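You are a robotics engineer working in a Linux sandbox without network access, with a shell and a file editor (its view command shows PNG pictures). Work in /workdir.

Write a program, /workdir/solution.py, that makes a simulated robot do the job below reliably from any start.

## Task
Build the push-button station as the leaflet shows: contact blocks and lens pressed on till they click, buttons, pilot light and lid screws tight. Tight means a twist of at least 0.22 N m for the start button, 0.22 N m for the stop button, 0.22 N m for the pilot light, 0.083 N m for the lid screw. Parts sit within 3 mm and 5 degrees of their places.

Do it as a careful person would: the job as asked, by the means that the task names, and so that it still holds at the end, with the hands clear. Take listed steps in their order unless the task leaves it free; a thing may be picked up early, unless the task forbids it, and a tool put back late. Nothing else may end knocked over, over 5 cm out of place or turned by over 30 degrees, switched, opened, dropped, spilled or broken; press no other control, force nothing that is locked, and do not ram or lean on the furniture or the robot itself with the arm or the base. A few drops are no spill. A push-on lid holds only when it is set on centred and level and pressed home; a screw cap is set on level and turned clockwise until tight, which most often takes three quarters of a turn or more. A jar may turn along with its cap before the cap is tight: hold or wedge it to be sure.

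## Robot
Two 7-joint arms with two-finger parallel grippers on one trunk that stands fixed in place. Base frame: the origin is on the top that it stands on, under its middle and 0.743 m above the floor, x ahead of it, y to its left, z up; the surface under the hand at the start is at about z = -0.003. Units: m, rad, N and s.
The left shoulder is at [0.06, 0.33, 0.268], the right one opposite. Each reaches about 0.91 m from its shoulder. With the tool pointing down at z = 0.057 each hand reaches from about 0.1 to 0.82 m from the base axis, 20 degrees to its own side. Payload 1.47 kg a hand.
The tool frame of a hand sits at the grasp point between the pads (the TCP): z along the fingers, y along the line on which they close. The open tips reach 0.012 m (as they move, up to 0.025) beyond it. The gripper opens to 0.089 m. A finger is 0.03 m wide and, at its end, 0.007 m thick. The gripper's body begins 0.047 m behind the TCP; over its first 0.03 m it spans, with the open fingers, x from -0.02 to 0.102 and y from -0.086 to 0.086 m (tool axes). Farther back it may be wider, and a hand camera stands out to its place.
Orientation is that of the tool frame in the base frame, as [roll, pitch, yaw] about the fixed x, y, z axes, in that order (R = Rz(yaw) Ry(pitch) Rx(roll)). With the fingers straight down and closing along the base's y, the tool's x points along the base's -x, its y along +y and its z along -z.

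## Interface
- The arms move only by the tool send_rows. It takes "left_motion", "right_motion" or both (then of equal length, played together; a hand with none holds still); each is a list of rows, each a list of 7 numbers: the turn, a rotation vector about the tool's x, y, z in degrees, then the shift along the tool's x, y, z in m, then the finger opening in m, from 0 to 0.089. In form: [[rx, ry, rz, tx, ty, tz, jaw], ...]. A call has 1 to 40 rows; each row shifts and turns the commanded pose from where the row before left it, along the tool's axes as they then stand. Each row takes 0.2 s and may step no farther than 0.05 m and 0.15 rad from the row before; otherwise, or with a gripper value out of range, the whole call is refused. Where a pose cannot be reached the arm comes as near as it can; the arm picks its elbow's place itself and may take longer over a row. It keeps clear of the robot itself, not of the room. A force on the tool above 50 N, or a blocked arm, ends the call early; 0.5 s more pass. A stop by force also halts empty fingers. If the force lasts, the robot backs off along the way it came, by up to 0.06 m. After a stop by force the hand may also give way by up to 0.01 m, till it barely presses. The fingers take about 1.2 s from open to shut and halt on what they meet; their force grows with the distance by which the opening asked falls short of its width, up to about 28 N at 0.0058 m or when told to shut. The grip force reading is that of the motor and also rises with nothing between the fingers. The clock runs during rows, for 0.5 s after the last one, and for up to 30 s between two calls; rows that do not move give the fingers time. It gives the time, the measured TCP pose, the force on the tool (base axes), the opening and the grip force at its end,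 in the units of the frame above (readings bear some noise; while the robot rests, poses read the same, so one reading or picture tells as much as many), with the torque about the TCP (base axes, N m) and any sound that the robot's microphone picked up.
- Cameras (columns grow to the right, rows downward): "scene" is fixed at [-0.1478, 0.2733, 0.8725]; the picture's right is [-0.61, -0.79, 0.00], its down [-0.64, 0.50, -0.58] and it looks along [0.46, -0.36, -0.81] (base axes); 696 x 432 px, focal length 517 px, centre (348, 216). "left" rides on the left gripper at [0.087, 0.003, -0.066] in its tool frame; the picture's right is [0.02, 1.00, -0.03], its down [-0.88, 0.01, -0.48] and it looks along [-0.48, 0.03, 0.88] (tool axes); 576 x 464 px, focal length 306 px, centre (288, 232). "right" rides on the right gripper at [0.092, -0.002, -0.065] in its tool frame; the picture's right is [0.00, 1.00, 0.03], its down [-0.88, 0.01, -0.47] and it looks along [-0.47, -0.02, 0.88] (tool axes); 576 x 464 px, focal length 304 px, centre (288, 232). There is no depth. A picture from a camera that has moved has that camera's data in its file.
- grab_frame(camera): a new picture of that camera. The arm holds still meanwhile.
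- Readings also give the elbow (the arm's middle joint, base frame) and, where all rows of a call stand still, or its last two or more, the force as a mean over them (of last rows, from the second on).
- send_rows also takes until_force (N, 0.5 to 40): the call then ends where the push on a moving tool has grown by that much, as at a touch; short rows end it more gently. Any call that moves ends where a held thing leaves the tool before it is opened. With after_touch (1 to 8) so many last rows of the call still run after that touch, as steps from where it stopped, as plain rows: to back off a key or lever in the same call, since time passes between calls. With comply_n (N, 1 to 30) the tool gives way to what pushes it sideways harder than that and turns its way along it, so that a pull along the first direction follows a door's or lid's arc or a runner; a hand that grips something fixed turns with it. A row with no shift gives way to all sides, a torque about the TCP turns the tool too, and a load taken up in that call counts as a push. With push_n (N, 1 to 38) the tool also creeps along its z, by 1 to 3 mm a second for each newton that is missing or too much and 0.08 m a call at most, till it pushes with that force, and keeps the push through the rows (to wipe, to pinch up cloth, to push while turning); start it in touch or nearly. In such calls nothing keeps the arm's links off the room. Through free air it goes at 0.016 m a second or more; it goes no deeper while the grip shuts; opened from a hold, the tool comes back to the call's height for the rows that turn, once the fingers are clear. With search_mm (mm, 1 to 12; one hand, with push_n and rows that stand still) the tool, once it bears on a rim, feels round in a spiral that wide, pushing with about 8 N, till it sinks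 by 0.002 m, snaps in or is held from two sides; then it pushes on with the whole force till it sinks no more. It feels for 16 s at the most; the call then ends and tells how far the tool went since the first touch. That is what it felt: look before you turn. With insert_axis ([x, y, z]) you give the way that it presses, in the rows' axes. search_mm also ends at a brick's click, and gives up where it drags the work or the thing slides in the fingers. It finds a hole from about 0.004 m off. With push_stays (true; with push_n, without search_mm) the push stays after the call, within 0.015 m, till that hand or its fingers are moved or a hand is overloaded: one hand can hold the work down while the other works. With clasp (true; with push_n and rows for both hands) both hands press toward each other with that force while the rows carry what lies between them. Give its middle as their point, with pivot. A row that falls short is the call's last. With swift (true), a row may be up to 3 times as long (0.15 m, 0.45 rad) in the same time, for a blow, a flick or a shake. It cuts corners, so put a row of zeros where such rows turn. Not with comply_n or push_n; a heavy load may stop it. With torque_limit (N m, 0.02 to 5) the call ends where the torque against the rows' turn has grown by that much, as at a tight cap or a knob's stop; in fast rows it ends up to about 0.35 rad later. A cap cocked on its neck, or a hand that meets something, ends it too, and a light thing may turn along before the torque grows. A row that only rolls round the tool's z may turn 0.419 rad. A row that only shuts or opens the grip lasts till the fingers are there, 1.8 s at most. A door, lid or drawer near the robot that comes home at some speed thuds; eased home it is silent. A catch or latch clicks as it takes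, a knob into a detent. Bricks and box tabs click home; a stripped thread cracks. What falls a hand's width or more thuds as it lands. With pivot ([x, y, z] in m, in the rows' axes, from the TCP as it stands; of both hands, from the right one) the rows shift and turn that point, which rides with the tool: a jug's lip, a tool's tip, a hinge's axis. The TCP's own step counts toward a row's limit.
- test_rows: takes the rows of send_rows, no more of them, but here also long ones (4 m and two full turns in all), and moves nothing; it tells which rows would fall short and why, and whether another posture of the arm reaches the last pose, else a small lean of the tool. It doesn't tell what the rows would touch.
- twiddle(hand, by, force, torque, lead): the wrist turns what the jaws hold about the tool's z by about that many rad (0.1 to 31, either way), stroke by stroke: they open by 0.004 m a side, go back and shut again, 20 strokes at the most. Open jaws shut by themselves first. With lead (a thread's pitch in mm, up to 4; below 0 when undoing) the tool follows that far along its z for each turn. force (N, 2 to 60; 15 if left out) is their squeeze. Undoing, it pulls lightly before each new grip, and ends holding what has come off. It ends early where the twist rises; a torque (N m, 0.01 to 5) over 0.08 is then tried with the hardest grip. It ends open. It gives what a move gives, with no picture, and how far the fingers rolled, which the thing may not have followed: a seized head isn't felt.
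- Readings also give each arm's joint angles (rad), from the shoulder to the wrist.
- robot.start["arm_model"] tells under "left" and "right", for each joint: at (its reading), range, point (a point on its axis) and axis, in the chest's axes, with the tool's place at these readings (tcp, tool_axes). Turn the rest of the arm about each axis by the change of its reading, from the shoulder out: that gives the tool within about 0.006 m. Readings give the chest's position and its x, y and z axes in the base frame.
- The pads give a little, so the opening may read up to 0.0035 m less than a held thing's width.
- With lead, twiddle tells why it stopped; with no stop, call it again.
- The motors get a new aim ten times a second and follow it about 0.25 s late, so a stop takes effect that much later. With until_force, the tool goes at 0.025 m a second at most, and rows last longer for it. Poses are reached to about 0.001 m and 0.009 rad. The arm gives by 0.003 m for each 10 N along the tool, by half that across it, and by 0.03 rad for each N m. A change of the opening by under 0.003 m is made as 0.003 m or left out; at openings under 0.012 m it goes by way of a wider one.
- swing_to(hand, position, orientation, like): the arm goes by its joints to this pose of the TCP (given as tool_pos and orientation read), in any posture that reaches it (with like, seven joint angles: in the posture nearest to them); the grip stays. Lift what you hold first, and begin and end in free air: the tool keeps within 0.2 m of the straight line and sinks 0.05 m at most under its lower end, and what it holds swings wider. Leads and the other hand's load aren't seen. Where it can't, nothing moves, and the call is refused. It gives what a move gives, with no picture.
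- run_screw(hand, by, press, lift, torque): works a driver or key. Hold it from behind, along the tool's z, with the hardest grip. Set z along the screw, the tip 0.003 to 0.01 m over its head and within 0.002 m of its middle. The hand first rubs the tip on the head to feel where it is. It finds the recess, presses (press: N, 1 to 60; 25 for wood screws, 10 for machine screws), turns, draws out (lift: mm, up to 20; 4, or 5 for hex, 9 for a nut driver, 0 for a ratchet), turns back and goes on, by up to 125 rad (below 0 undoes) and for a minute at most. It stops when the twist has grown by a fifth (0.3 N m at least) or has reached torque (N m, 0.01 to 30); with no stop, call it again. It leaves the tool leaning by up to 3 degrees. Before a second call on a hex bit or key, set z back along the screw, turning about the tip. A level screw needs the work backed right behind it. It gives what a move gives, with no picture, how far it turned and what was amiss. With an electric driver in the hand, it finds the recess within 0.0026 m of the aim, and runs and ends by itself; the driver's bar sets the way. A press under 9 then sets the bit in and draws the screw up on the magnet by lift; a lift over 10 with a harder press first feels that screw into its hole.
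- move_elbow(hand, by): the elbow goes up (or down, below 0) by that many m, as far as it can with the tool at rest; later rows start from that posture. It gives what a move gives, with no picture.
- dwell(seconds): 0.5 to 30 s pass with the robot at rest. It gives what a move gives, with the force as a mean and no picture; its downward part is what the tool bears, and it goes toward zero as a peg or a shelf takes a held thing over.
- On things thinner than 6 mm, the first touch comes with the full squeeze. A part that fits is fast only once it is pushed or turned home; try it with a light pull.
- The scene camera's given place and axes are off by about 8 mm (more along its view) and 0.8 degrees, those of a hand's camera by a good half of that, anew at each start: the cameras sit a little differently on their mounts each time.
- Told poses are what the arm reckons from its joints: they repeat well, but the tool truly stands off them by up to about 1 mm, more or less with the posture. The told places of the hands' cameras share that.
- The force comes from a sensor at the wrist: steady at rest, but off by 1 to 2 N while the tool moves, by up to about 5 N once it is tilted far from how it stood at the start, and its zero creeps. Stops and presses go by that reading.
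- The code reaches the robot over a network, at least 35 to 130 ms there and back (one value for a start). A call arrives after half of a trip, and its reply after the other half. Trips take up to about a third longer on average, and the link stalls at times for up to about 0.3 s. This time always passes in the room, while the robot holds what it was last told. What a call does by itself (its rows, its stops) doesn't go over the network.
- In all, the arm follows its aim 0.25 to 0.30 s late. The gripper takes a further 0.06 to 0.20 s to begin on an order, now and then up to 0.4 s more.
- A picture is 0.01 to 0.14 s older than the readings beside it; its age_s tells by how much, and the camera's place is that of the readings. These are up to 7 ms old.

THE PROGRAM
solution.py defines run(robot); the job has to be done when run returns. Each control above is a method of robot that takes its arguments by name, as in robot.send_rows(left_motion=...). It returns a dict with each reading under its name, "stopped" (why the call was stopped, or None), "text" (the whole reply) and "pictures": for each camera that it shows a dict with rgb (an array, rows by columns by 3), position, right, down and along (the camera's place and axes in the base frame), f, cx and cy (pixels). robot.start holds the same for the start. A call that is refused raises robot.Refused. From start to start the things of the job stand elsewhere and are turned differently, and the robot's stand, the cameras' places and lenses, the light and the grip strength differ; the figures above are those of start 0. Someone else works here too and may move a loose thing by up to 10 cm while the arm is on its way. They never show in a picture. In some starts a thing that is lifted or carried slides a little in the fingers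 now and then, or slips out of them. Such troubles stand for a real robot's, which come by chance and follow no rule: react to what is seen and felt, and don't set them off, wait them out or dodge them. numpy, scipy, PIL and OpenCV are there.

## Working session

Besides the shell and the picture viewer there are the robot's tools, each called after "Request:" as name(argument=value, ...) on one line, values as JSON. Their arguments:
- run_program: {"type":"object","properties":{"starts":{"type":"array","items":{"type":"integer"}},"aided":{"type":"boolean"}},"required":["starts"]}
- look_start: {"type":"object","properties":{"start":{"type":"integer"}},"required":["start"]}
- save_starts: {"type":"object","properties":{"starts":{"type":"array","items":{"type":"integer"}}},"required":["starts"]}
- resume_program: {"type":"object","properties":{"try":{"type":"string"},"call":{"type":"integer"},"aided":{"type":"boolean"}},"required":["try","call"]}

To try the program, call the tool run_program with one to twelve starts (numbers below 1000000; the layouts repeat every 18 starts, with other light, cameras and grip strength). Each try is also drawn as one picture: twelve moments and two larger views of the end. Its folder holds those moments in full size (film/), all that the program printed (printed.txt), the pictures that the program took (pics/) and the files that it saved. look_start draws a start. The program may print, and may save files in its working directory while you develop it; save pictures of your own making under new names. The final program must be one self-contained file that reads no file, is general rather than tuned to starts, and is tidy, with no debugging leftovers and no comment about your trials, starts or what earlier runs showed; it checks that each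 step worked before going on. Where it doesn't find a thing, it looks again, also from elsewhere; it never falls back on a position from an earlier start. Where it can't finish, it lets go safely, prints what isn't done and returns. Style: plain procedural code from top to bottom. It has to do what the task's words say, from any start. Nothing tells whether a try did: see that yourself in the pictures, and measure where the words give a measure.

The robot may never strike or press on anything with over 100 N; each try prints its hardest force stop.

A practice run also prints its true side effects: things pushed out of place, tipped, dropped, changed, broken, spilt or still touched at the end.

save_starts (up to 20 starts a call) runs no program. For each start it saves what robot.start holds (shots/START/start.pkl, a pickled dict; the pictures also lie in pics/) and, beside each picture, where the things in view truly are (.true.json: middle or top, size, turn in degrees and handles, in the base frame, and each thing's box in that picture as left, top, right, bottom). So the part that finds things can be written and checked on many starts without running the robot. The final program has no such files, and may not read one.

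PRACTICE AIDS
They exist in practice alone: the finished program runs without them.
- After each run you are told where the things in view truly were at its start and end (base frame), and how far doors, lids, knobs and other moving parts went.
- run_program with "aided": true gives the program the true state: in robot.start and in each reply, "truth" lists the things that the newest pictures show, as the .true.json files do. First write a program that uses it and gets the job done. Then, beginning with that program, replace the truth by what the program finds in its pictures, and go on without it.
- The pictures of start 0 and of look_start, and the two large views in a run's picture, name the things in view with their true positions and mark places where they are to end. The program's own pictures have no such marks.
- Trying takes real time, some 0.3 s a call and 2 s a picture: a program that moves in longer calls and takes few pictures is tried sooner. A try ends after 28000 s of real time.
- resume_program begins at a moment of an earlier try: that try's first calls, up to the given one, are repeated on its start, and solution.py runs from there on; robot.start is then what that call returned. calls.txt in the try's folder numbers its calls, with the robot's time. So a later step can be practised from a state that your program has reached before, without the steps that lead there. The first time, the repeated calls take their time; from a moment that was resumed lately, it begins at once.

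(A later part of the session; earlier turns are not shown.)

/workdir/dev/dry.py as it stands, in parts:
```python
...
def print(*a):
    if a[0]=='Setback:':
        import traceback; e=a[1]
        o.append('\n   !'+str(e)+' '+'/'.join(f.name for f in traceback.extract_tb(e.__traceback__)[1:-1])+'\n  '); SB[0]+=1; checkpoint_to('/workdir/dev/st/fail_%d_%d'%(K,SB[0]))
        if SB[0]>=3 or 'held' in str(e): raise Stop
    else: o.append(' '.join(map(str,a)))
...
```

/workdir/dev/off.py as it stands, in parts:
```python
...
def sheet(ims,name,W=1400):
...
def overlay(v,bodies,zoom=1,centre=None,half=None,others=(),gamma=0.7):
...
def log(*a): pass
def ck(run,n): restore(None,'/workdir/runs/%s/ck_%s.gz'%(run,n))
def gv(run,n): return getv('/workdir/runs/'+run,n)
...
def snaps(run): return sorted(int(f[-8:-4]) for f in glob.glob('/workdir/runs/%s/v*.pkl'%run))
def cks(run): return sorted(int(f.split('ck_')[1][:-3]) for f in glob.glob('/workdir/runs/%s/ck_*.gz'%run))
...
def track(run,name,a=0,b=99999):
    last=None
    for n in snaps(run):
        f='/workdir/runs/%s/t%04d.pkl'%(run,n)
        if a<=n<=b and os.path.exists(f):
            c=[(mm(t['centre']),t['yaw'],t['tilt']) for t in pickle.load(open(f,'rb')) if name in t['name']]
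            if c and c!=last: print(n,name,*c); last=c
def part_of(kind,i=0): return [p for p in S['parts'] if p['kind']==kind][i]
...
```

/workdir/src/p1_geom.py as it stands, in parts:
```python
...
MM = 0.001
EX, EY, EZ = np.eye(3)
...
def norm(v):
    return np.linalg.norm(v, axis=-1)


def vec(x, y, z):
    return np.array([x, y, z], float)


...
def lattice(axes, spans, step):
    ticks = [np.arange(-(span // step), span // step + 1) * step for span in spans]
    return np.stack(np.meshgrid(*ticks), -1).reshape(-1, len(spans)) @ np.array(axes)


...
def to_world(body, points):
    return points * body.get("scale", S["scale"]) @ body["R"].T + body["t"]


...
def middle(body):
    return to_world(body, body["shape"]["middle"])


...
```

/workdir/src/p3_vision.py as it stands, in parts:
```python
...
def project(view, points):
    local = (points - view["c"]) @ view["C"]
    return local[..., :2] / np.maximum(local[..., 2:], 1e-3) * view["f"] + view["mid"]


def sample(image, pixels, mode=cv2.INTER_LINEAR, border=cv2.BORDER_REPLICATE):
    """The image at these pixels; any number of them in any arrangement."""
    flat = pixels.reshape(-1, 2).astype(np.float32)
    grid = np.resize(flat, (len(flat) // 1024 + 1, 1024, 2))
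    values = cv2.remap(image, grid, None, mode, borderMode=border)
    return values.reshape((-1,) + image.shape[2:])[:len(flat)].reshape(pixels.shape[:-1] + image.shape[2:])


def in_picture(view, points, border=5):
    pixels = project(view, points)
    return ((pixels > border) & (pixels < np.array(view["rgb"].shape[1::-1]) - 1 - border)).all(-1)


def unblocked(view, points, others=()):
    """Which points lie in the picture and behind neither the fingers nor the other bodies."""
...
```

```bash
cd /workdir && cat dev/off.py dev/sub.py sb.sh lg.sh lq.sh; ls runs | tail -15; df -h . | tail -1; free -m
```

```text
import pickle,glob,os,sys,time
for f in ('p1_geom','p2_parts','p3_vision','p4_motion','p5_survey','p6_handle','p7_task'):
    exec(compile(open('/workdir/src/%s.py'%f).read(),f,'exec'))
class Rb: pass
def load_run(d,start=None):
    r=Rb(); r.start=pickle.load(open(start or d+'/start.pkl','rb')); begin(r)
    vs=[]
    for f in sorted(glob.glob(d+'/v*.pkl')):
        v=make_view(*pickle.load(open(f,'rb'))); v['name']=f[-8:-4]
        t=f[:-9]+'t'+f[-8:]
        if os.path.exists(t): v['truth']=pickle.load(open(t,'rb'))
        vs.append(v)
    return vs
RUNS={0:'/workdir/runs/007_start0',**{k:'/workdir/runs/009_start%d'%k for k in (1,2,3,4,5,6,7,11,12,13,14,17)}}
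def sheet(ims,name,W=1400):
    rows=[[]]
    for im in ims:
        im=im[:,:W]
        if im.ndim==2: im=np.dstack([im]*3)
        if sum(i.shape[1] for i in rows[-1])+im.shape[1]>W: rows.append([])
        rows[-1].append(im)
    out=[]
    for r in rows:
        H=max(i.shape[0] for i in r); r=np.hstack([cv2.copyMakeBorder(i,0,H-i.shape[0],0,0,0) for i in r]); out.append(cv2.copyMakeBorder(r,0,0,0,W-r.shape[1],0))
    cv2.imwrite('/workdir/v/'+name+'.png',np.vstack(out)[:,:,::-1])
def load_ck(path):
    d=pickle.load(open(path,'rb')); d.pop('N'); S.update(d); S['shapes']=kit_shapes()
    for p in S['parts']: p['shape']=S['shapes'][p['kind']]
def mm(v): return np.round(np.asarray(v)*1000,1).tolist()
def getv(d,n): return make_view(*pickle.load(open('%s/v%04d.pkl'%(d,n),'rb')))
def overlay(v,bodies,zoom=1,centre=None,half=None,others=(),gamma=0.7):
    im=(255*(v['rgb']/255.)**gamma).astype(np.uint8)
    x0=y0=0
    if centre is not None:
        c=project(v,np.array(centre)); x0,y0=int(np.clip(c[0]-half,0,576-2*half)),int(np.clip(c[1]-half,0,464-2*half)); im=im[y0:y0+2*half,x0:x0+2*half]
    im=cv2.resize(im,None,fx=zoom,fy=zoom,interpolation=cv2.INTER_CUBIC)
    for b in bodies:
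        _,px,_=edge_samples(b,v,[o for o in others if o is not b])
        for u in (px-[x0,y0]+0.5)*zoom-0.5:
            u=np.round(u).astype(int)
            if 0<=u[0]<im.shape[1] and 0<=u[1]<im.shape[0]: im[u[1],u[0]]=(0,255,255)
    return im
def rdir(k): return '/workdir/runs/%s_start%d'%('034' if 1<=k<=9 else '035',k)
NAMES={'button box base':'base','button box lid':'lid','cable grommet':'black grommet','blanking grommet':'white grommet','pilot light':'pilot button','amber lens':'lens','lid screw':'screw','red screwdriver':'driver'}
def truths(k):
    out={}
    for f in sorted(glob.glob(rdir(k)+'/t*.pkl')):
        for t in pickle.load(open(f,'rb')):
            t['kind']=NAMES.get(t['name'],t['name'].replace('contact ','').replace('legend ','')); out[(t['name'],round(t['centre'][0],2),round(t['centre'][1],2))]=t
    return list(out.values())
def load(k,ck='survey'):
    d=rdir(k); load_ck(d+'/ck_%s.pkl'%ck); N=pickle.load(open(d+'/ck_survey.pkl','rb'))['N']
    ns=sorted(int(f[-8:-4]) for f in glob.glob(d+'/v*.pkl')); vs=[]
    for n in ns: v=getv(d,n); v['n']=n; vs.append(v)
    return [v for v in vs if v['n']<=N],[v for v in vs if v['n']>N]

def load_new(k):
    """old survey checkpoint -> new structure"""
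    S.clear(); r=Rb(); r.Refused=KeyError; r.start=pickle.load(open(rdir(k)+'/start.pkl','rb')); begin(r); P=S['parts']; sh=S['shapes']
    vs,cl=load(k); old=S['parts']; S['parts']=P; S['shapes']=sh
    for p in P:
        for o in old:
            if o['kind']==p['kind'] and not o.get('used') and o['t'] is not None: o['used']=1; p.update(t=o['t'],R=o['R'],mark=o['mark']); break
    return vs,cl
_s=open('/workdir/dev/hooks_log.py').read(); _N=[0]
exec(_s[_s.index('class _P'):_s.index('def mm(')])
def log(*a): pass
def ck(run,n): restore(None,'/workdir/runs/%s/ck_%s.gz'%(run,n))
def gv(run,n): return getv('/workdir/runs/'+run,n)
def plan_pic(vs=None,z=1):
    """top view: orthophoto, fixture heights, parts"""
    im=np.zeros(MAP_SIZE[::-1]+(3,),np.float32); w=np.full(MAP_SIZE[::-1],1e-9)
    for v in vs or []:
        k=(on_map(v,beside_fingers(v),S['table'])>0)*(norm((cell_points()-v['c'])[...,:2])+0.03)**-8
        im+=np.dstack([on_map(v,v['rgb'][...,c],S['table']) for c in range(3)])*k[...,None]; w+=k
    im=np.uint8(255*(im/w[...,None]/255)**.7); F=S['fixtures']; F=F[np.argsort(F[:,2])]
    im[cell_of(F)]=cv2.applyColorMap(np.uint8(np.clip((F[:,2]-S['table'])/0.1,0,1)*255)[:,None],cv2.COLORMAP_JET)[:,0,::-1]
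    f=footprints(placed()); im[f>cv2.erode(f,disc(1))]=255
    return cv2.resize(np.ascontiguousarray(im[110:690,60:440].transpose(1,0,2)[::-1,::-1]),None,fx=z,fy=z)
def snaps(run): return sorted(int(f[-8:-4]) for f in glob.glob('/workdir/runs/%s/v*.pkl'%run))
def cks(run): return sorted(int(f.split('ck_')[1][:-3]) for f in glob.glob('/workdir/runs/%s/ck_*.gz'%run))
def ck_at(run,n): ck(run,max(k for k in cks(run) if k<=n))
def track(run,name,a=0,b=99999):
    last=None
    for n in snaps(run):
        f='/workdir/runs/%s/t%04d.pkl'%(run,n)
        if a<=n<=b and os.path.exists(f):
            c=[(mm(t['centre']),t['yaw'],t['tilt']) for t in pickle.load(open(f,'rb')) if name in t['name']]
            if c and c!=last: print(n,name,*c); last=c
def part_of(kind,i=0): return [p for p in S['parts'] if p['kind']==kind][i]
def true_body(run,n,kind,near=None):
    T=pickle.load(open('/workdir/runs/%s/t%04d.pkl'%(run,n),'rb'))
    T=[t for t in T if NAMES.get(t['name'],t['name'].replace('contact ','').replace('legend ',''))==kind]
    t=min(T,key=lambda t:0 if near is None else norm(t['centre']-near))
    b={'kind':kind,'shape':S['shapes'][kind],'R':turn(EZ,t['yaw']),'t':np.zeros(3)}; b['t']=t['centre']-middle(b); return b
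def layout(k):
    restore(None,'/workdir/dev/st/ck_%d.gz'%k); S['resting']={side: spine(side, postures(side, [park_pose(side)])[0][0]) for side in HANDS}
    T=truths(k)
    for p in S['parts']:
        if (k,p['kind']) in ((1,'white grommet'),(8,'black grommet'),(0,'pilot button')):
            t=[t for t in T if t['kind']==p['kind']][0]; p.update(resting(p['kind'],turn(EZ,t['yaw']),np.array(t['centre'])))
    if k==4: part_of('screw',1).update(resting('screw',turn(EZ,-90)@resting_ways('screw')[0],vec(.272,-.254,0)))
    S['in vain']={kind: [] for kind in S['shapes']}; map_fixtures()
def sub(f,a,b):
    import glob
    f=glob.glob('/workdir/src/%s*'%f)[0] if len(f)==2 else f
    s=open(f).read(); assert s.count(a)==1,(f,a,s.count(a)); open(f,'w').write(s.replace(a,b))
def redef(name,new):
    """replace a top-level function in whichever source file has it"""
    import glob,re
    for f in glob.glob('/workdir/src/p*.py'):
        s=open(f).read(); m=re.search(r'^def %s\(.*?(?=^(?:def |# ---|[A-Z_]+ = )|\Z)'%name,s,re.S|re.M)
        if m:
            tail='\n\n' if m.end()<len(s) else ''
            open(f,'w').write(s[:m.start()]+(new.strip('\n')+'\n'+tail if new.strip() else '')+s[m.end():]); return
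    raise KeyError(name)
#!/bin/bash
# sb.sh RUN [before] : context of each setback
for n in $(grep -n '^!!' /workdir/runs/$1/log.txt | cut -d: -f1 | sed -n "${3:-1,\$}p"); do echo "--- $1 line $n"; W=${W:-210} /workdir/lg.sh $1 $((n-${2:-8})) $n | sed -E 's/ T \[[^]]*\]//; s/ [0-9.]+\/[0-9]+ / /'; done
#!/bin/bash
# compact log view: lg.sh run [from] [to]
sed -n "${2:-1},${3:-\$}p" /workdir/runs/$1/log.txt | sed -E "s/send_rows/sr/; s/'until_force'/uf/; s/\{\} //; s/ q \[[^]]*\]//; s/np.float64//g; s/\{'position[^}]*\} //; s/ stops so far[^N]*N//; s/, /,/g" | cut -c1-${W:-230}
#!/bin/bash
W=330 /workdir/lg.sh "$@" | sed -E 's/ T \[[^]]*\]//' | grep -v -E "swing_to [lr]|^[0-9]+ [0-9./]+ sr . [0-9]+ \[[^]]*\] F \[-?0\.[0-9],-?0\.[0-9],-?0\.[0-9]\] w [0-9.]+ g [0-9.]+$" | awk '/^   # [-0-9.]+ \[/{printf "%s",$0; next}{printf "\n%s",$0}'; echo
044_start22
044_start24
044_start27
045_start18
045_start19
045_start21
045_start23
045_start25
045_start26
045_start28
045_start29
045_start30
045_start31
045_start32
045_start33
/dev/vda        252G  8.0G   74G  10% /
               total        used        free      shared  buff/cache   available
Mem:            3984         370        3406          13         446        3613
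Swap:              0           0           0
```

```bash
cd /workdir && ls runs/045_start28 | head -20; grep -n "plate" runs/045_start28/log.txt | grep -v "over\|TRUE" | cut -c1-170 | head -70
```

```text
calls.txt
ck_119.gz
ck_177.gz
ck_219.gz
ck_257.gz
ck_317.gz
ck_376.gz
ck_397.gz
ck_430.gz
ck_471.gz
ck_484.gz
ck_597.gz
ck_60.gz
ck_630.gz
ck_674.gz
ck_686.gz
ck_750.gz
ck_76.gz
ck_795.gz
ck_823.gz
73:  green plate ([357.9, -394.0, -7.9], -176, 0, np.float64(0.65))
74:  red plate ([242.9, 75.2, -7.9], -215, 0, np.float64(0.66))
75:  white plate ([183.0, -264.1, -8.0], 18, 0, np.float64(0.79))
662:== install green plate cpu 176
664:   # take green plate 6.82 right [357.9, -394.0, -7.9] grip [0.0, -7.4, 24.9] w 37.2 lean 0 0 to [550.6, -430.0, -9.8]
670:   # refit green plate [0.8, -0.4, -0.0] -0.0 0.68
679:!! Setback: the green plate slipped out of the fingers
681:== install green plate cpu 178
699:   # inspect green plate [391.9, -403.6, -8.0] 0.58 [392.0, -403.3, -7.8] [0.0, 0.0, -1.0] cpu 0.8
712:   # refit green plate [-0.1, -0.0, -0.3] -0.8 0.64
713:   # take green plate 3.97 right [391.9, -403.5, -8.1] grip [-20.9, -10.5, -19.0] w 52.3 lean 0 0 to [558.7, -422.6, -5.7]
718:   # refit green plate [0.0, 0.1, -0.0] 0.2 0.65
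730:   # inhand green plate [0.1, -0.1, 0.1] [0.0, -0.4, -0.0] 0.17
736:   # refit green plate [-2.1, 0.6, -0.1] -3.3 0.66
746:   # refit green plate [0.3, 0.3, -0.2] -0.1 0.59
747:   # take green plate 3.07 right [555.7, -429.1, -8.0] grip [21.0, -10.4, -19.0] w 51.9 lean 0 0 to [562.7, -424.2, -5.7]
752:   # refit green plate [-0.7, -0.1, -0.1] 0.2 0.67
761:   # inhand green plate [-0.2, -0.2, 1.3] [-0.1, 0.7, 0.1] 0.57
767:   # refit green plate [1.0, -0.8, -0.0] -0.1 0.65
769:   # take green plate 14.49 right [559.6, -430.6, -7.8] grip [0.0, -7.4, -20.7] w 37.2 lean 0 0 to [452.0, -32.6, -5.7]
774:   # refit green plate [0.1, -0.7, -0.1] 0.0 0.69
786:   # inhand green plate [0.4, -0.1, 0.4] [-0.0, 1.1, -0.0] 0.72
792:   # refit green plate [-1.6, 0.8, -0.1] 0.1 0.5
794:   # take green plate 10.67 right [451.3, -39.5, -7.8] grip [0.0, 20.9, -22.4] w 37.2 lean 60 40 to [452.0, -43.3, 21.9]
800:   # refit green plate [0.4, -0.3, -0.0] -0.0 0.61
812:   # inhand green plate [0.3, 0.2, 0.3] [0.0, 0.0, -0.0] 0.5
817:!! Setback: the green plate may have tipped as it was set down
819:== install red plate cpu 238
833:   # inspect green plate [452.3, -68.4, -7.7] 0.6 [452.3, -68.3, -7.9] [-0.0, -0.0, 1.0] cpu 0.8
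835:   # take red plate 3.3 right [242.9, 75.2, -7.9] grip [0.0, -7.4, 23.3] w 49.6 lean 0 0 to 0
840:   # refit red plate [-0.1, -0.2, -0.2] 0.0 0.62
851:   # inhand red plate [0.4, 0.1, 0.4] [-0.0, 1.7, 0.0] 0.31
861:   # sits red plate True 1 0.41
864:== install white plate cpu 241
866:   # take white plate 7.46 left [183.0, -264.1, -8.0] grip [4.1, -7.4, 26.1] w 49.6 lean 12 12 to [217.4, 56.0, -9.8]
874:   # refit white plate [0.9, -0.4, -0.2] 0.1 0.77
885:   # inhand white plate [0.0, 0.1, 0.0] [-0.0, -0.4, 0.0] 0.38
891:   # refit white plate [-0.5, -0.5, -0.2] -0.1 0.72
893:   # take white plate 3.98 right [209.5, 55.0, -7.6] grip [0.0, -7.4, 23.3] w 49.6 lean 0 0 to 0
901:   # refit white plate [0.0, 0.3, -0.1] -0.1 0.69
911:   # inhand white plate [0.4, -0.3, 0.4] [0.0, 1.2, -0.0] 0.54
921:   # sits white plate True 1 0.48
924:== install green plate cpu 245
926:   # take green plate 5.26 right [452.3, -68.3, -7.9] grip [0.0, -7.4, 23.3] w 49.6 lean 0 0 to 0
930:   # refit green plate [0.1, -0.2, -0.1] -0.4 0.59
940:!! Setback: the green plate slipped out of the fingers
942:== install green plate cpu 251
957:   # inspect green plate [223.9, -35.3, -7.8] 0.55 [224.3, -35.4, -7.7] [0.0, -0.0, 1.0] cpu 1.0
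959:   # take green plate 3.82 left [224.3, -35.4, -7.7] grip [0.0, -7.4, 23.3] w 49.6 lean 0 0 to 0
967:   # refit green plate [0.5, 0.3, -0.1] 1.1 0.72
977:   # inhand green plate [0.0, -0.0, 0.1] [0.0, 0.1, 0.0] 0.15
997:   # inhand green plate [0.1, 0.0, 0.1] [0.0, 1.3, -0.0] 0.33
1017:   # inhand green plate [0.1, 0.2, 0.1] [0.0, 1.1, 0.0] 0.44
1035:!! Setback: the green plate did not go in
1037:== install green plate cpu 255
1042:   # inhand green plate [-0.1, 0.1, -0.1] [-0.0, 0.0, 0.0] 0.59
1048:   # refit green plate [-0.8, -1.6, -0.1] 0.8 0.72
1050:   # take green plate 4.44 left [224.4, -36.8, -7.5] grip [0.0, -7.4, 23.3] w 49.6 lean 0 0 to 0
1056:   # refit green plate [-0.4, -0.2, -0.1] -0.3 0.7
1067:   # inhand green plate [-0.3, -0.1, -0.3] [0.0, 0.3, -0.0] 0.29
1087:   # inhand green plate [0.5, -0.1, 0.5] [0.0, -0.4, -0.1] 0.39
1102:   # sits green plate True 1 0.43
```

```bash
cd /workdir && export OMP_NUM_THREADS=1 OPENBLAS_NUM_THREADS=1 && sed -n 942,958p runs/045_start28/log.txt | grep snap; sed -n 681,700p runs/045_start28/log.txt | grep snap;  cat > dev/u1.py <<'E'
exec(open('/workdir/dev/off.py').read())
run='045_start28'
track(run,'green',470,860)
ck(run,750); p=part_of('green plate'); print(p.get('from'))
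b={**p,**p['from']}
ims=[]
for n in snaps(run):
    if 686<=n<=712:
        v=gv(run,n)
        if in_picture(v,middle(b)):
            strip = to_world(b, (lattice([EX, EY], [11, 2.5], 0.7) + vec(0, -24, 4)) * MM)
            print(n,np.log(sample(v["soft"], project(v, strip)).mean(1) + 6).std())
            ims.append(overlay(v,[b],3,middle(b),60))
sheet(ims,'a')
E
python dev/u1.py
```

```text
690 snap right 1865
692 snap right 1867
694 snap right 1872
696 snap right 1876
698 snap right 1879
700 snap right 1882
488 snap right 1485
490 snap right 1487
493 snap right 1491
497 snap right 1498
501 snap right 1502
471 green ([359.0, -395.0, -8.0], -176.0, 0) ([344.0, 13.0, 13.0], 90.0, 0) ([344.0, 40.0, 13.0], -90.0, 0)
488 green ([392.0, -404.0, -8.0], -66.0, 180) ([344.0, 13.0, 13.0], 90.0, 0) ([344.0, 40.0, 13.0], -90.0, 0)
527 green ([557.0, -429.0, 32.0], 171.0, 180) ([344.0, 13.0, 13.0], 90.0, 0) ([344.0, 40.0, 13.0], -90.0, 0)
532 green ([556.0, -429.0, -8.0], 171.0, 180) ([344.0, 13.0, 13.0], 90.0, 0) ([344.0, 40.0, 13.0], -90.0, 0)
552 green ([559.0, -430.0, 32.0], 140.0, 180) ([344.0, 13.0, 13.0], 90.0, 0) ([344.0, 40.0, 13.0], -90.0, 0)
557 green ([560.0, -431.0, -8.0], 141.0, 180) ([344.0, 13.0, 13.0], 90.0, 0) ([344.0, 40.0, 13.0], -90.0, 0)
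572 green ([452.0, -40.0, 33.0], 180.0, 180) ([344.0, 13.0, 13.0], 90.0, 0) ([344.0, 40.0, 13.0], -90.0, 0)
577 green ([452.0, -40.0, -8.0], 180.0, 180) ([344.0, 13.0, 13.0], 90.0, 0) ([344.0, 40.0, 13.0], -90.0, 0)
593 green ([452.0, -41.0, 54.0], -180.0, 80) ([344.0, 13.0, 13.0], 90.0, 0) ([344.0, 40.0, 13.0], -90.0, 0)
600 green ([453.0, -69.0, -8.0], -180.0, 0) ([344.0, 13.0, 13.0], 90.0, 0) ([344.0, 40.0, 13.0], -90.0, 0)
690 green ([225.0, -35.0, -8.0], -116.0, 180) ([344.0, 13.0, 13.0], 90.0, 0) ([344.0, 40.0, 13.0], -90.0, 0)
716 green ([336.0, 28.0, 94.0], 90.0, 178) ([344.0, 13.0, 13.0], 90.0, 0) ([344.0, 40.0, 13.0], -90.0, 0)
728 green ([335.0, 28.0, 93.0], 90.0, 180) ([344.0, 13.0, 13.0], 90.0, 0) ([344.0, 40.0, 13.0], -90.0, 0)
740 green ([336.0, 28.0, 94.0], 90.0, 179) ([344.0, 13.0, 13.0], 90.0, 0) ([344.0, 40.0, 13.0], -90.0, 0)
754 green ([223.0, -37.0, 31.0], -116.0, 178) ([344.0, 13.0, 13.0], 90.0, 0) ([344.0, 40.0, 13.0], -90.0, 0)
759 green ([224.0, -37.0, -8.0], -115.0, 180) ([344.0, 13.0, 13.0], 90.0, 0) ([344.0, 40.0, 13.0], -90.0, 0)
774 green ([336.0, 27.0, 96.0], 90.0, 180) ([344.0, 13.0, 13.0], 90.0, 0) ([344.0, 40.0, 13.0], -90.0, 0)
786 green ([337.0, 27.0, 94.0], 90.0, 177) ([344.0, 13.0, 13.0], 90.0, 0) ([344.0, 40.0, 13.0], -90.0, 0)
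795 green ([336.0, 27.0, 52.0], 90.0, 180) ([344.0, 13.0, 13.0], 90.0, 0) ([344.0, 40.0, 13.0], -90.0, 0)
851 green ([337.0, 28.0, 52.0], 89.0, 180) ([344.0, 13.0, 13.0], 90.0, 0) ([344.0, 40.0, 13.0], -90.0, 0)
{'t': array([ 0.21811342, -0.03171408, -0.00944185]), 'R': array([[ 4.33256061e-01, -9.01270767e-01, -4.36559295e-04],
       [ 9.01270817e-01,  4.33256154e-01, -1.42716389e-04],
       [ 3.17768110e-04, -3.31625412e-04,  9.99999895e-01]])}
690 0.02402344
692 0.044459373
694 0.061066475
696 0.041168455
698 0.04341449
700 0.053946223
707 0.03403866
```

View /workdir/v/a.png

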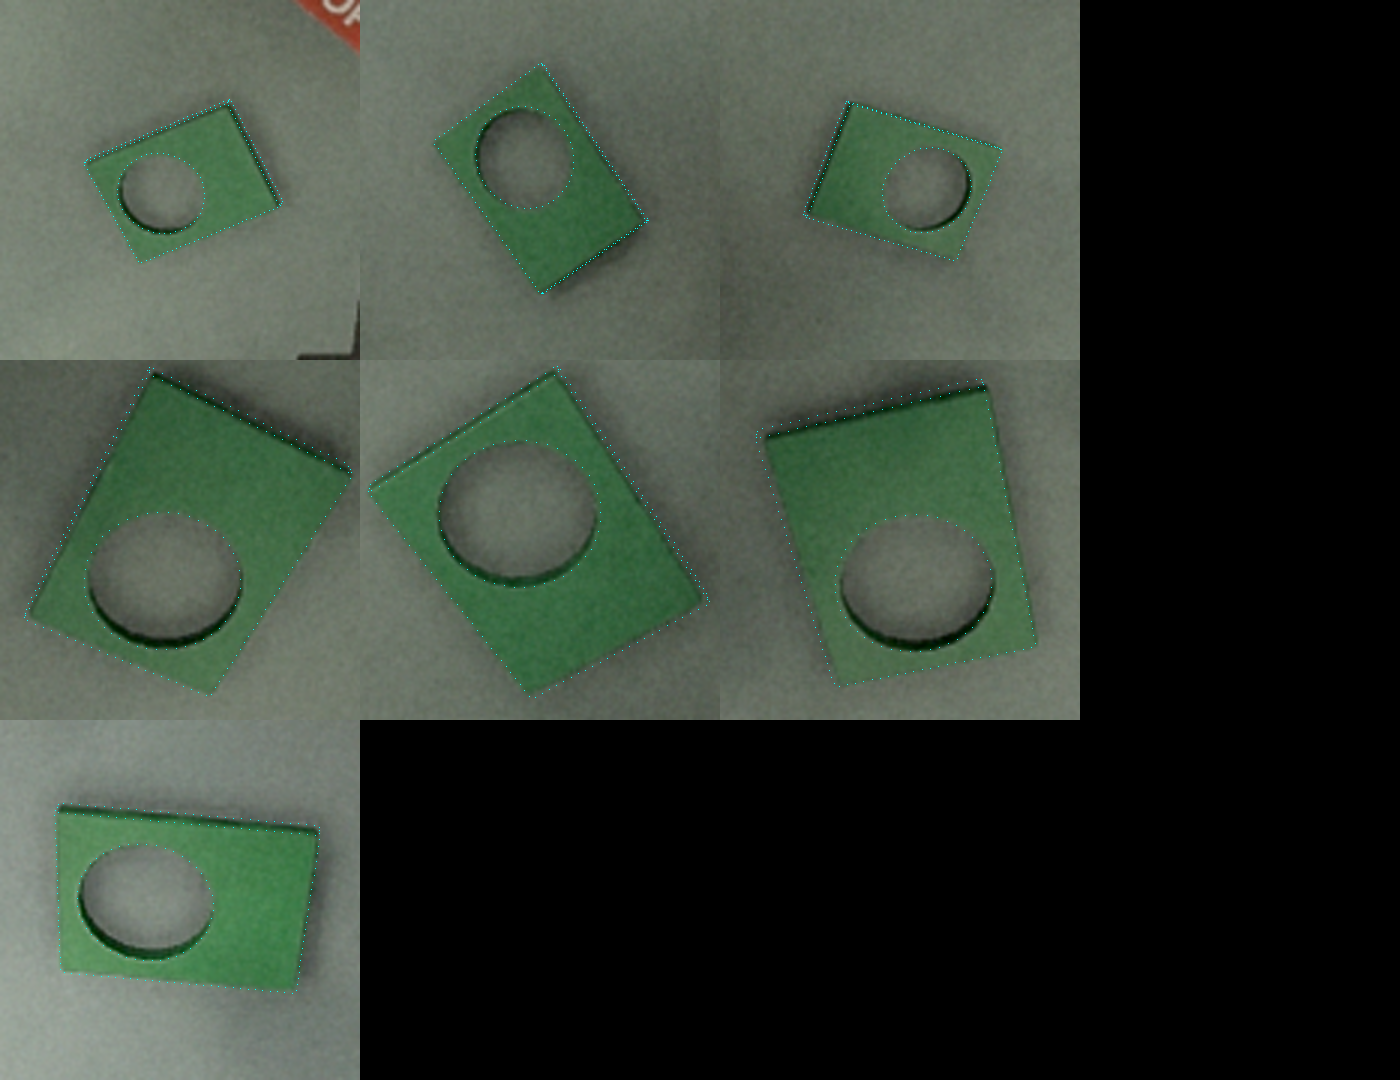

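```bash
cd /workdir && export OMP_NUM_THREADS=1 OPENBLAS_NUM_THREADS=1 && cat > dev/u2.py <<'E'
exec(open('/workdir/dev/off.py').read())
def letter(b,v):
    g=lattice([EX, EY], [11, 2.5], 0.7)
    strip = to_world(b, (g + vec(0, -24, 4)) * MM)
    ok=unblocked(v,strip)
    if ok.mean()<0.9: return None
    L=np.log(sample(v["soft"], project(v, strip)).mean(1) + 6)
    A=np.c_[g[:,:2],np.ones(len(g)),g[:,0]**2]
    r=L-A@np.linalg.lstsq(A,L,rcond=None)[0]
    return round(float(L.std()),3),round(float(r.std()),3)
ims=[]
for k in (18,21,23,25,26,28,29,30,31,32,33):
    run='045_start%d'%k; c=cks(run); ck(run,c[0]); sn=snaps(run)
    for kind in ('green plate','red plate','white plate'):
        b=part_of(kind)
        if b['t'] is None: continue
        out=[]
        for n in sn:
            if n>c[0]: break
            v=gv(run,n); x=letter(b,v)
            if x: out.append((int(norm(v['c']-b['t'])*100),x[1],v))
        out.sort(key=lambda e:e[0])
        print(k,kind,[(a,c_) for a,c_,_ in out[:6]])
        ims.append(overlay(out[0][2],[],3,middle(b),30))
sheet(ims,'a')
run='045_start28'
ck(run,750); p=part_of('green plate'); b={**p,**p['from']}
print([letter(b,gv(run,n)) for n in snaps(run) if 686<=n<=712])
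E
python dev/u2.py
```

```text
18 green plate [(42, 0.158), (42, 0.124), (45, 0.133), (47, 0.065), (48, 0.093), (48, 0.101)]
18 red plate [(42, 0.12), (43, 0.11), (47, 0.095), (47, 0.099), (51, 0.067), (51, 0.068)]
18 white plate [(25, 0.291), (31, 0.187), (41, 0.138), (43, 0.207), (46, 0.104), (46, 0.11)]
21 green plate [(43, 0.08), (43, 0.079), (44, 0.076), (44, 0.078), (44, 0.074), (45, 0.072)]
21 red plate [(43, 0.078), (46, 0.061), (49, 0.087), (50, 0.057), (52, 0.051), (53, 0.062)]
21 white plate [(43, 0.072), (45, 0.074), (49, 0.069), (53, 0.067), (54, 0.057), (55, 0.069)]
23 green plate [(17, 0.232), (17, 0.228), (18, 0.297), (42, 0.103), (45, 0.142), (46, 0.081)]
23 red plate [(29, 0.107), (31, 0.07), (46, 0.092), (50, 0.075), (57, 0.055), (59, 0.047)]
23 white plate [(43, 0.096), (44, 0.11), (45, 0.169), (50, 0.076), (51, 0.065), (51, 0.087)]
25 green plate [(37, 0.02), (46, 0.158), (46, 0.044), (50, 0.165), (52, 0.101), (56, 0.078)]
25 red plate [(42, 0.065), (44, 0.066), (45, 0.069), (45, 0.155), (48, 0.16), (49, 0.162)]
25 white plate [(42, 0.178), (43, 0.067), (44, 0.205), (45, 0.209), (47, 0.145), (53, 0.067)]
26 green plate [(16, 0.323), (17, 0.297), (22, 0.156), (41, 0.093), (44, 0.137), (44, 0.079)]
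26 red plate [(16, 0.235), (17, 0.28), (17, 0.263), (42, 0.072), (43, 0.081), (46, 0.112)]
26 white plate [(24, 0.235), (26, 0.258), (42, 0.092), (43, 0.097), (43, 0.116), (44, 0.079)]
28 green plate [(44, 0.124), (44, 0.112), (45, 0.108), (45, 0.122), (46, 0.111), (48, 0.117)]
28 red plate [(21, 0.287), (25, 0.213), (25, 0.268), (29, 0.179), (30, 0.176), (32, 0.155)]
28 white plate [(42, 0.149), (45, 0.137), (49, 0.152), (51, 0.079), (52, 0.084), (54, 0.106)]
29 green plate [(43, 0.132), (43, 0.134), (46, 0.138), (46, 0.128), (54, 0.119), (61, 0.077)]
29 red plate [(42, 0.126), (44, 0.125), (49, 0.159), (49, 0.132), (49, 0.12), (50, 0.074)]
29 white plate [(43, 0.16), (44, 0.161), (52, 0.166), (80, 0.04), (80, 0.063)]
30 green plate [(20, 0.295), (26, 0.19), (26, 0.184), (26, 0.195), (43, 0.112), (45, 0.126)]
30 red plate [(17, 0.266), (17, 0.274), (26, 0.224), (27, 0.18), (29, 0.169), (42, 0.103)]
30 white plate [(30, 0.22), (30, 0.211), (32, 0.173), (42, 0.143), (44, 0.125), (44, 0.108)]
31 green plate [(18, 0.329), (18, 0.353), (22, 0.223), (24, 0.286), (28, 0.183), (30, 0.187)]
31 red plate [(16, 0.315), (21, 0.245), (22, 0.206), (30, 0.178), (44, 0.142), (44, 0.146)]
31 white plate [(24, 0.254), (42, 0.141), (45, 0.16), (46, 0.15), (47, 0.136), (48, 0.117)]
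32 green plate [(41, 0.1), (43, 0.117), (43, 0.122), (45, 0.105), (45, 0.11), (46, 0.101)]
32 red plate [(38, 0.115), (43, 0.091), (44, 0.141), (44, 0.145), (44, 0.11), (46, 0.143)]
32 white plate [(44, 0.1), (45, 0.156), (51, 0.084), (58, 0.084), (58, 0.069), (61, 0.076)]
33 green plate [(32, 0.253), (34, 0.208), (36, 0.077), (40, 0.096), (41, 0.086), (42, 0.108)]
33 red plate [(16, 0.189), (16, 0.217), (17, 0.241), (31, 0.124), (33, 0.203), (41, 0.07)]
33 white plate [(26, 0.147), (26, 0.15), (27, 0.101), (37, 0.058), (41, 0.065), (45, 0.07)]
[(0.024, 0.021), (0.044, 0.026), (0.061, 0.024), (0.041, 0.026), (0.043, 0.027), (0.054, 0.034), (0.034, 0.025)]
```

View /workdir/v/a.png

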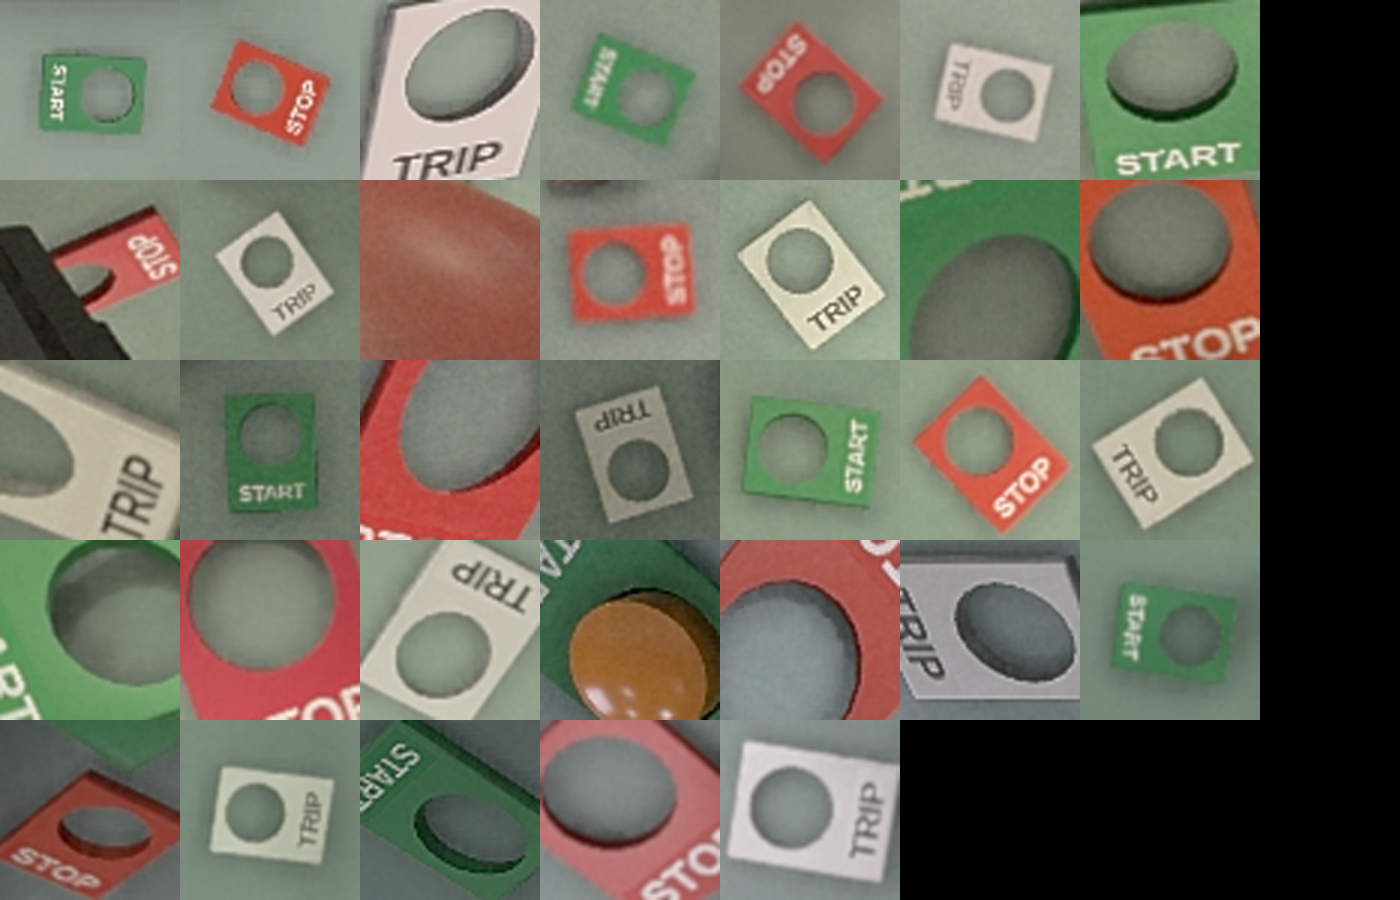

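```bash
cd /workdir && for r in 23 25 26 30; do grep -n '^!!' runs/045_start$r/log.txt; done; ./sb.sh 045_start23 9 '1,3' | cut -c1-220
```

```text
112:!! Setback: the base slipped out of the fingers
569:!! Setback: the left arm did not get through
578:!! Setback: the left arm did not get through
841:!! Setback: the red plate slipped out of the fingers
891:!! Setback: the red plate may have tipped as it was set down
126:!! Setback: the right arm did not get through
319:!! Setback: the red block is not between the fingers
760:!! Setback: the left arm did not get through
673:!! Setback: the green plate may have tipped as it was set down
889:!! Setback: the left arm did not get through
--- 045_start23 line 112
77 sr l 1 [290.3,-167.1,87.8] F [0.2,0.0,0.4] w 0.0659 g 0.1
78 snap left 728
   # refit base [-0.3,0.0,-0.5] 0.0 0.54
79 sr l 1 [289.8,-167.7,66.6] F [0.2,-0.4,0.2] w 0.0659 g 0.1
80 sr l 4 {uf: 7.0} [290.2,-168.7,26.8] F [0.4,-0.2,0.2] w 0.0659 g 0.1
81 sr l 6 {uf: 4.0} [289.9,-168.7,22.0] F [0.2,-0.4,0.2] w 0.0659 g 0.0
82 sr l 1 [289.9,-168.7,22.2] F [-0.1,-0.4,1.4] w 0.0547 g 27.1
83 sr l 3 [289.8,-168.8,72.1] F [0.2,-0.3,0.4] w 0.0543 g 0.6
84 sr LOST stopped in row 1 (left hand): the held thing left the tool; the commanded pose is now the measured one None [([290.6,-160.4,71.4],0.0116),([137.5,-762.8,347.9],0.0887)]
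!! Setback: the base slipped out of the fingers
--- 045_start23 line 569
   # take black grommet 7.6 left [197.9,-269.3,7.3] grip [0.0,4.0,35.4] w 13.2 lean 0 0 to 0
408 swing_to r 0 [387.8,-440.9,341.0] F [0.2,0.0,0.4] w 0.0167 g 0.0
409 swing_to r 0 [137.9,-762.9,348.3] F [0.4,-0.1,-0.1] w 0.0167 g 0.1
410 swing_to l 0 [405.7,338.4,340.9] F [0.3,-0.1,0.0] w 0.0428 g 0.1
411 swing_to l 0 [453.5,23.9,258.0] F [-0.1,-0.1,0.3] w 0.0428 g 0.2
- swing_to REFUSED it found no way there; nothing moved [199.0,-265.4,100.0] [1.34,0.61,0.0,1.57,-0.0,0.96,-0.51]
412 swing_to l 0 [362.8,-143.5,187.2] F [0.1,-0.5,0.3] w 0.0428 g 0.0
- swing_to REFUSED it found no way there; nothing moved [199.0,-265.4,100.0] [1.34,0.61,0.0,1.57,-0.0,0.96,-0.51]
413 sr l 7 [215.6,-252.6,109.0] F [0.2,0.1,0.3] w 0.0428 g 0.0 left hand out of reach,approached as far as the arm can: row 7 (row 7: the arm would meet the other arm; short by 0
!! Setback: the left arm did not get through
--- 045_start23 line 578
!! Setback: the left arm did not get through
CHECKPOINT 413
== install black grommet cpu 196
414 sr l 5 [215.6,-251.9,130.3] F [0.3,0.0,-0.2] w 0.0428 g 0.1 left hand out of reach,approached as far as the arm can: row 3 (row 3: the arm would meet the other arm; short by 0.
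   # plancpu 5.8
   # take black grommet 8.23 left [197.9,-269.3,7.6] grip [0.0,4.0,35.4] w 13.2 lean 0 0 to 0
- swing_to REFUSED it found no way there; nothing moved [199.0,-265.4,100.0] [1.34,0.61,-0.0,1.57,0.0,0.96,2.63]
- swing_to REFUSED it found no way there; nothing moved [206.8,-258.4,113.6] [1.23,0.58,0.12,1.58,-0.07,0.99,1.11]
415 sr l 24 [215.6,-251.9,130.1] F [0.2,0.2,0.0] w 0.0428 g 0.1 left hand out of reach,approached as far as the arm can: row 1 (row 1: the arm would meet the other arm; short by 
!! Setback: the left arm did not get through
```

```bash
cd /workdir && ./sb.sh 045_start25 7 '1' | cut -c1-220; ./sb.sh 045_start26 7 '1' | cut -c1-220;  ./sb.sh 045_start30 7 '2' | cut -c1-220; sed -n 579,600p runs/045_start23/log.txt | grep take; cat dev/t33.py; grep -n "meet the\|out of reach" runs/045*/log.txt | sed -E 's/ F .* q / q /' | cut -c1-260
```

```text
--- 045_start25 line 126
85 sr r 5 {uf: 7.0} [288.9,415.2,28.0] F [0.1,0.1,-0.2] w 0.0499 g 0.0
86 sr r 5 {uf: 4.0} [288.9,415.4,24.0] F [-0.1,0.5,0.0] w 0.0499 g 0.1
87 sr r 1 [288.5,415.4,24.0] F [-0.4,0.4,-0.3] w 0.0378 g 26.7
88 sr r 3 [288.4,415.2,73.7] F [-0.1,0.3,-0.8] w 0.0378 g 26.8
89 sr r 1 [287.8,414.1,85.5] F [0.0,0.4,-0.3] w 0.0378 g 27.2
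- swing_to REFUSED it found no way there; nothing moved [316.0,465.1,85.3] [1.17,1.15,0.19,0.99,1.78,0.21,-2.09]
- swing_to REFUSED it found no way there; nothing moved [279.2,467.6,109.4] [1.2,1.07,0.1,1.04,1.03,0.43,0.23]
!! Setback: the right arm did not get through
--- 045_start26 line 760
530 swing_to r 0 [137.2,-762.6,348.1] F [-0.3,0.5,0.0] w 0.04 g 0.1
531 swing_to l 0 [405.5,339.8,340.9] F [-0.5,0.8,-0.1] w 0.0691 g 0.1
532 swing_to l 0 [493.4,-5.3,283.5] F [-0.3,0.4,-0.2] w 0.0691 g 0.0
- swing_to REFUSED it found no way there; nothing moved [218.0,-341.2,103.4] [1.34,0.93,-0.0,1.01,-0.0,1.2,-0.02]
533 swing_to l 0 [400.9,-201.3,205.0] F [0.3,0.3,-0.3] w 0.0691 g 0.0
- swing_to REFUSED it found no way there; nothing moved [218.0,-341.2,103.4] [1.34,0.93,-0.0,1.01,-0.0,1.2,-0.02]
534 sr l 8 [250.4,-316.1,120.9] F [-0.5,0.6,-0.2] w 0.0691 g 0.1 left hand out of reach,approached as far as the arm can: row 7 (row 7: the arm would meet the other arm; short by 
!! Setback: the left arm did not get through
--- 045_start30 line 889
629 swing_to l 0 [572.0,337.0,240.0] F [-0.2,0.1,-0.4] w 0.0524 g 0.0
630 swing_to l 0 [478.4,-6.1,178.9] F [-0.5,0.5,-0.2] w 0.0524 g 0.0
- swing_to REFUSED it found no way there; nothing moved [169.1,-212.3,114.7] [1.38,0.4,-0.0,1.85,0.0,0.89,0.04]
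631 swing_to l 0 [343.3,-135.5,146.3] F [-0.6,0.3,-0.4] w 0.0524 g 0.1
- swing_to REFUSED it found no way there; nothing moved [169.1,-212.3,114.7] [1.38,0.4,-0.0,1.85,0.0,0.89,0.04]
632 sr l 6 [172.9,-210.9,116.1] F [-0.3,0.1,-0.3] w 0.0524 g 0.1 left hand out of reach,approached as far as the arm can: row 6 (row 6: the arm would meet the other arm; short b
633 sr l 1 [173.0,-211.8,115.9] F [-0.2,0.4,-0.4] w 0.0524 g 0.0 left hand out of reach,approached as far as the arm can: row 1 (row 1: the arm would meet the other arm; short b
!! Setback: the left arm did not get through
   # take white grommet 5.32 right [444.0, -310.9, 7.7] grip [0.0, 4.0, 35.4] w 13.2 lean 0 0 to 0
exec(open('dev/off.py').read())
import re
for d in sorted(glob.glob('runs/04*_start*')):
    run=d[5:]
    if not cks(run): continue
    q={}; loaded=False; least=(9,)
    for l in open(d+'/log.txt'):
        m=re.match(r'(\d+) \S+ (\w+) ([lr]) .* q (\[[^]]*\])(.*)',l)
        if not m: continue
        if not loaded: ck(run,cks(run)[0]); loaded=True
        h='left' if m.group(3)=='l' else 'right'; new=np.array(eval(m.group(4)))
        same=h in q and np.abs(new-q[h]).max()<0.03
        if same and 'would meet' not in l: continue
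        q[h]=new
        if len(q)<2: continue
        a,b=spine(h,q[h]),spine(other_hand(h),q[other_hand(h)]); D=norm(a[:,None]-b); i,j=np.unravel_index(D.argmin(),D.shape)
        if 'would meet' in l: print(run,m.group(1),h,re.search(r'would meet ([^;]*)',l).group(1),'d %.3f'%D.min(),i,j,mm(a[i]),mm(b[j]),'mast %.3f'%norm(a[:,:2]).min())
        else: least=min(least,(round(D[:13,:13].min(),3),m.group(1),*np.unravel_index(D[:13,:13].argmin(),(13,13))))
    print('   ',run,'least ok',*least)
runs/045_start21/log.txt:372:270 568.0/1222 send_rows r 4 {} [256.5, 225.3, 91.4] q [0.75, 1.24, 1.26, 1.06, -1.15, 1.87, -0.05] right hand out of reach, approached as far as the arm can: row 4 (row 4: the arm would meet the other arm; short by 0.006 m and 0.0
runs/045_start21/log.txt:376:273 570.0/1224 send_rows r 1 {} [256.7, 225.4, 91.5] q [0.75, 1.24, 1.26, 1.06, -1.15, 1.87, -0.05] right hand out of reach, approached as far as the arm can: row 1 (row 1: the arm would meet the other arm; short by 0.026 m and 0.0
runs/045_start21/log.txt:377:274 571.0/1225 send_rows r 7 {'until_force': 7.0} [256.7, 225.4, 91.5] q [0.75, 1.24, 1.26, 1.06, -1.15, 1.87, -0.05] right hand out of reach, approached as far as the arm can: row 1 (row 1: the arm would meet the other arm; short 
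runs/045_start21/log.txt:383:277 588.7/1235 send_rows r 6 {} [256.7, 226.2, 122.8] q [0.76, 1.38, 1.6, 0.98, -1.44, 2.1, -0.04] right hand out of reach, approached as far as the arm can: row 5 (row 5: the arm would meet the other arm; short by 0.005 m and 0.0 
runs/045_start23/log.txt:568:413 779.7/1373 send_rows l 7 {} [215.6, -252.6, 109.0] q [1.12, 0.58, 0.23, 1.61, -0.15, 0.97, -0.41] left hand out of reach, approached as far as the arm can: row 7 (row 7: the arm would meet the other arm; short by 0.023 m and 0.
runs/045_start23/log.txt:572:414 781.1/1374 send_rows l 5 {} [215.6, -251.9, 130.3] q [1.12, 0.55, 0.24, 1.59, -0.14, 1.02, -0.41] left hand out of reach, approached as far as the arm can: row 3 (row 3: the arm would meet the other arm; short by 0.009 m and 0.
runs/045_start23/log.txt:577:415 788.0/1384 send_rows l 24 {} [215.6, -251.9, 130.1] q [1.12, 0.55, 0.24, 1.59, -0.14, 1.02, -0.41] left hand out of reach, approached as far as the arm can: row 1 (row 1: the arm would meet the other arm; short by 0.002 m and 0
runs/045_start23/log.txt:581:416 788.9/1385 send_rows l 5 {} [215.6, -251.9, 130.1] q [1.12, 0.55, 0.24, 1.59, -0.14, 1.02, -0.41] left hand out of reach, approached as far as the arm can: row 1 (row 1: the arm would meet the other arm; short by 0.01 m and 0.0
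runs/045_start26/log.txt:759:534 956.3/1612 send_rows l 8 {} [250.4, -316.1, 120.9] q [1.21, 0.83, 0.13, 1.13, -0.1, 1.18, 0.02] left hand out of reach, approached as far as the arm can: row 7 (row 7: the arm would meet the other arm; short by 0.013 m and 0.01
runs/045_start26/log.txt:763:535 957.2/1613 send_rows l 5 {} [250.4, -316.5, 126.0] q [1.21, 0.83, 0.13, 1.13, -0.1, 1.19, 0.03] left hand out of reach, approached as far as the arm can: row 1 (row 1: the arm would meet the other arm; short by 0.005 m and 0.0 
runs/045_start30/log.txt:887:632 1135.6/1769 send_rows l 6 {} [172.9, -210.9, 116.1] q [1.18, 0.4, 0.2, 1.85, -0.1, 0.9, 0.11] left hand out of reach, approached as far as the arm can: row 6 (row 6: the arm would meet the other arm; short by 0.004 m and 0.0 ra
runs/045_start30/log.txt:888:633 1137.3/1770 send_rows l 1 {} [173.0, -211.8, 115.9] q [1.18, 0.41, 0.2, 1.85, -0.1, 0.9, 0.11] left hand out of reach, approached as far as the arm can: row 1 (row 1: the arm would meet the other arm; short by 0.025 m and 0.0 r
runs/045_start30/log.txt:892:634 1138.5/1771 send_rows l 5 {} [173.2, -211.8, 132.8] q [1.18, 0.38, 0.21, 1.83, -0.1, 0.94, 0.11] left hand out of reach, approached as far as the arm can: row 3 (row 3: the arm would meet the other arm; short by 0.01 m and 0.0 
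```

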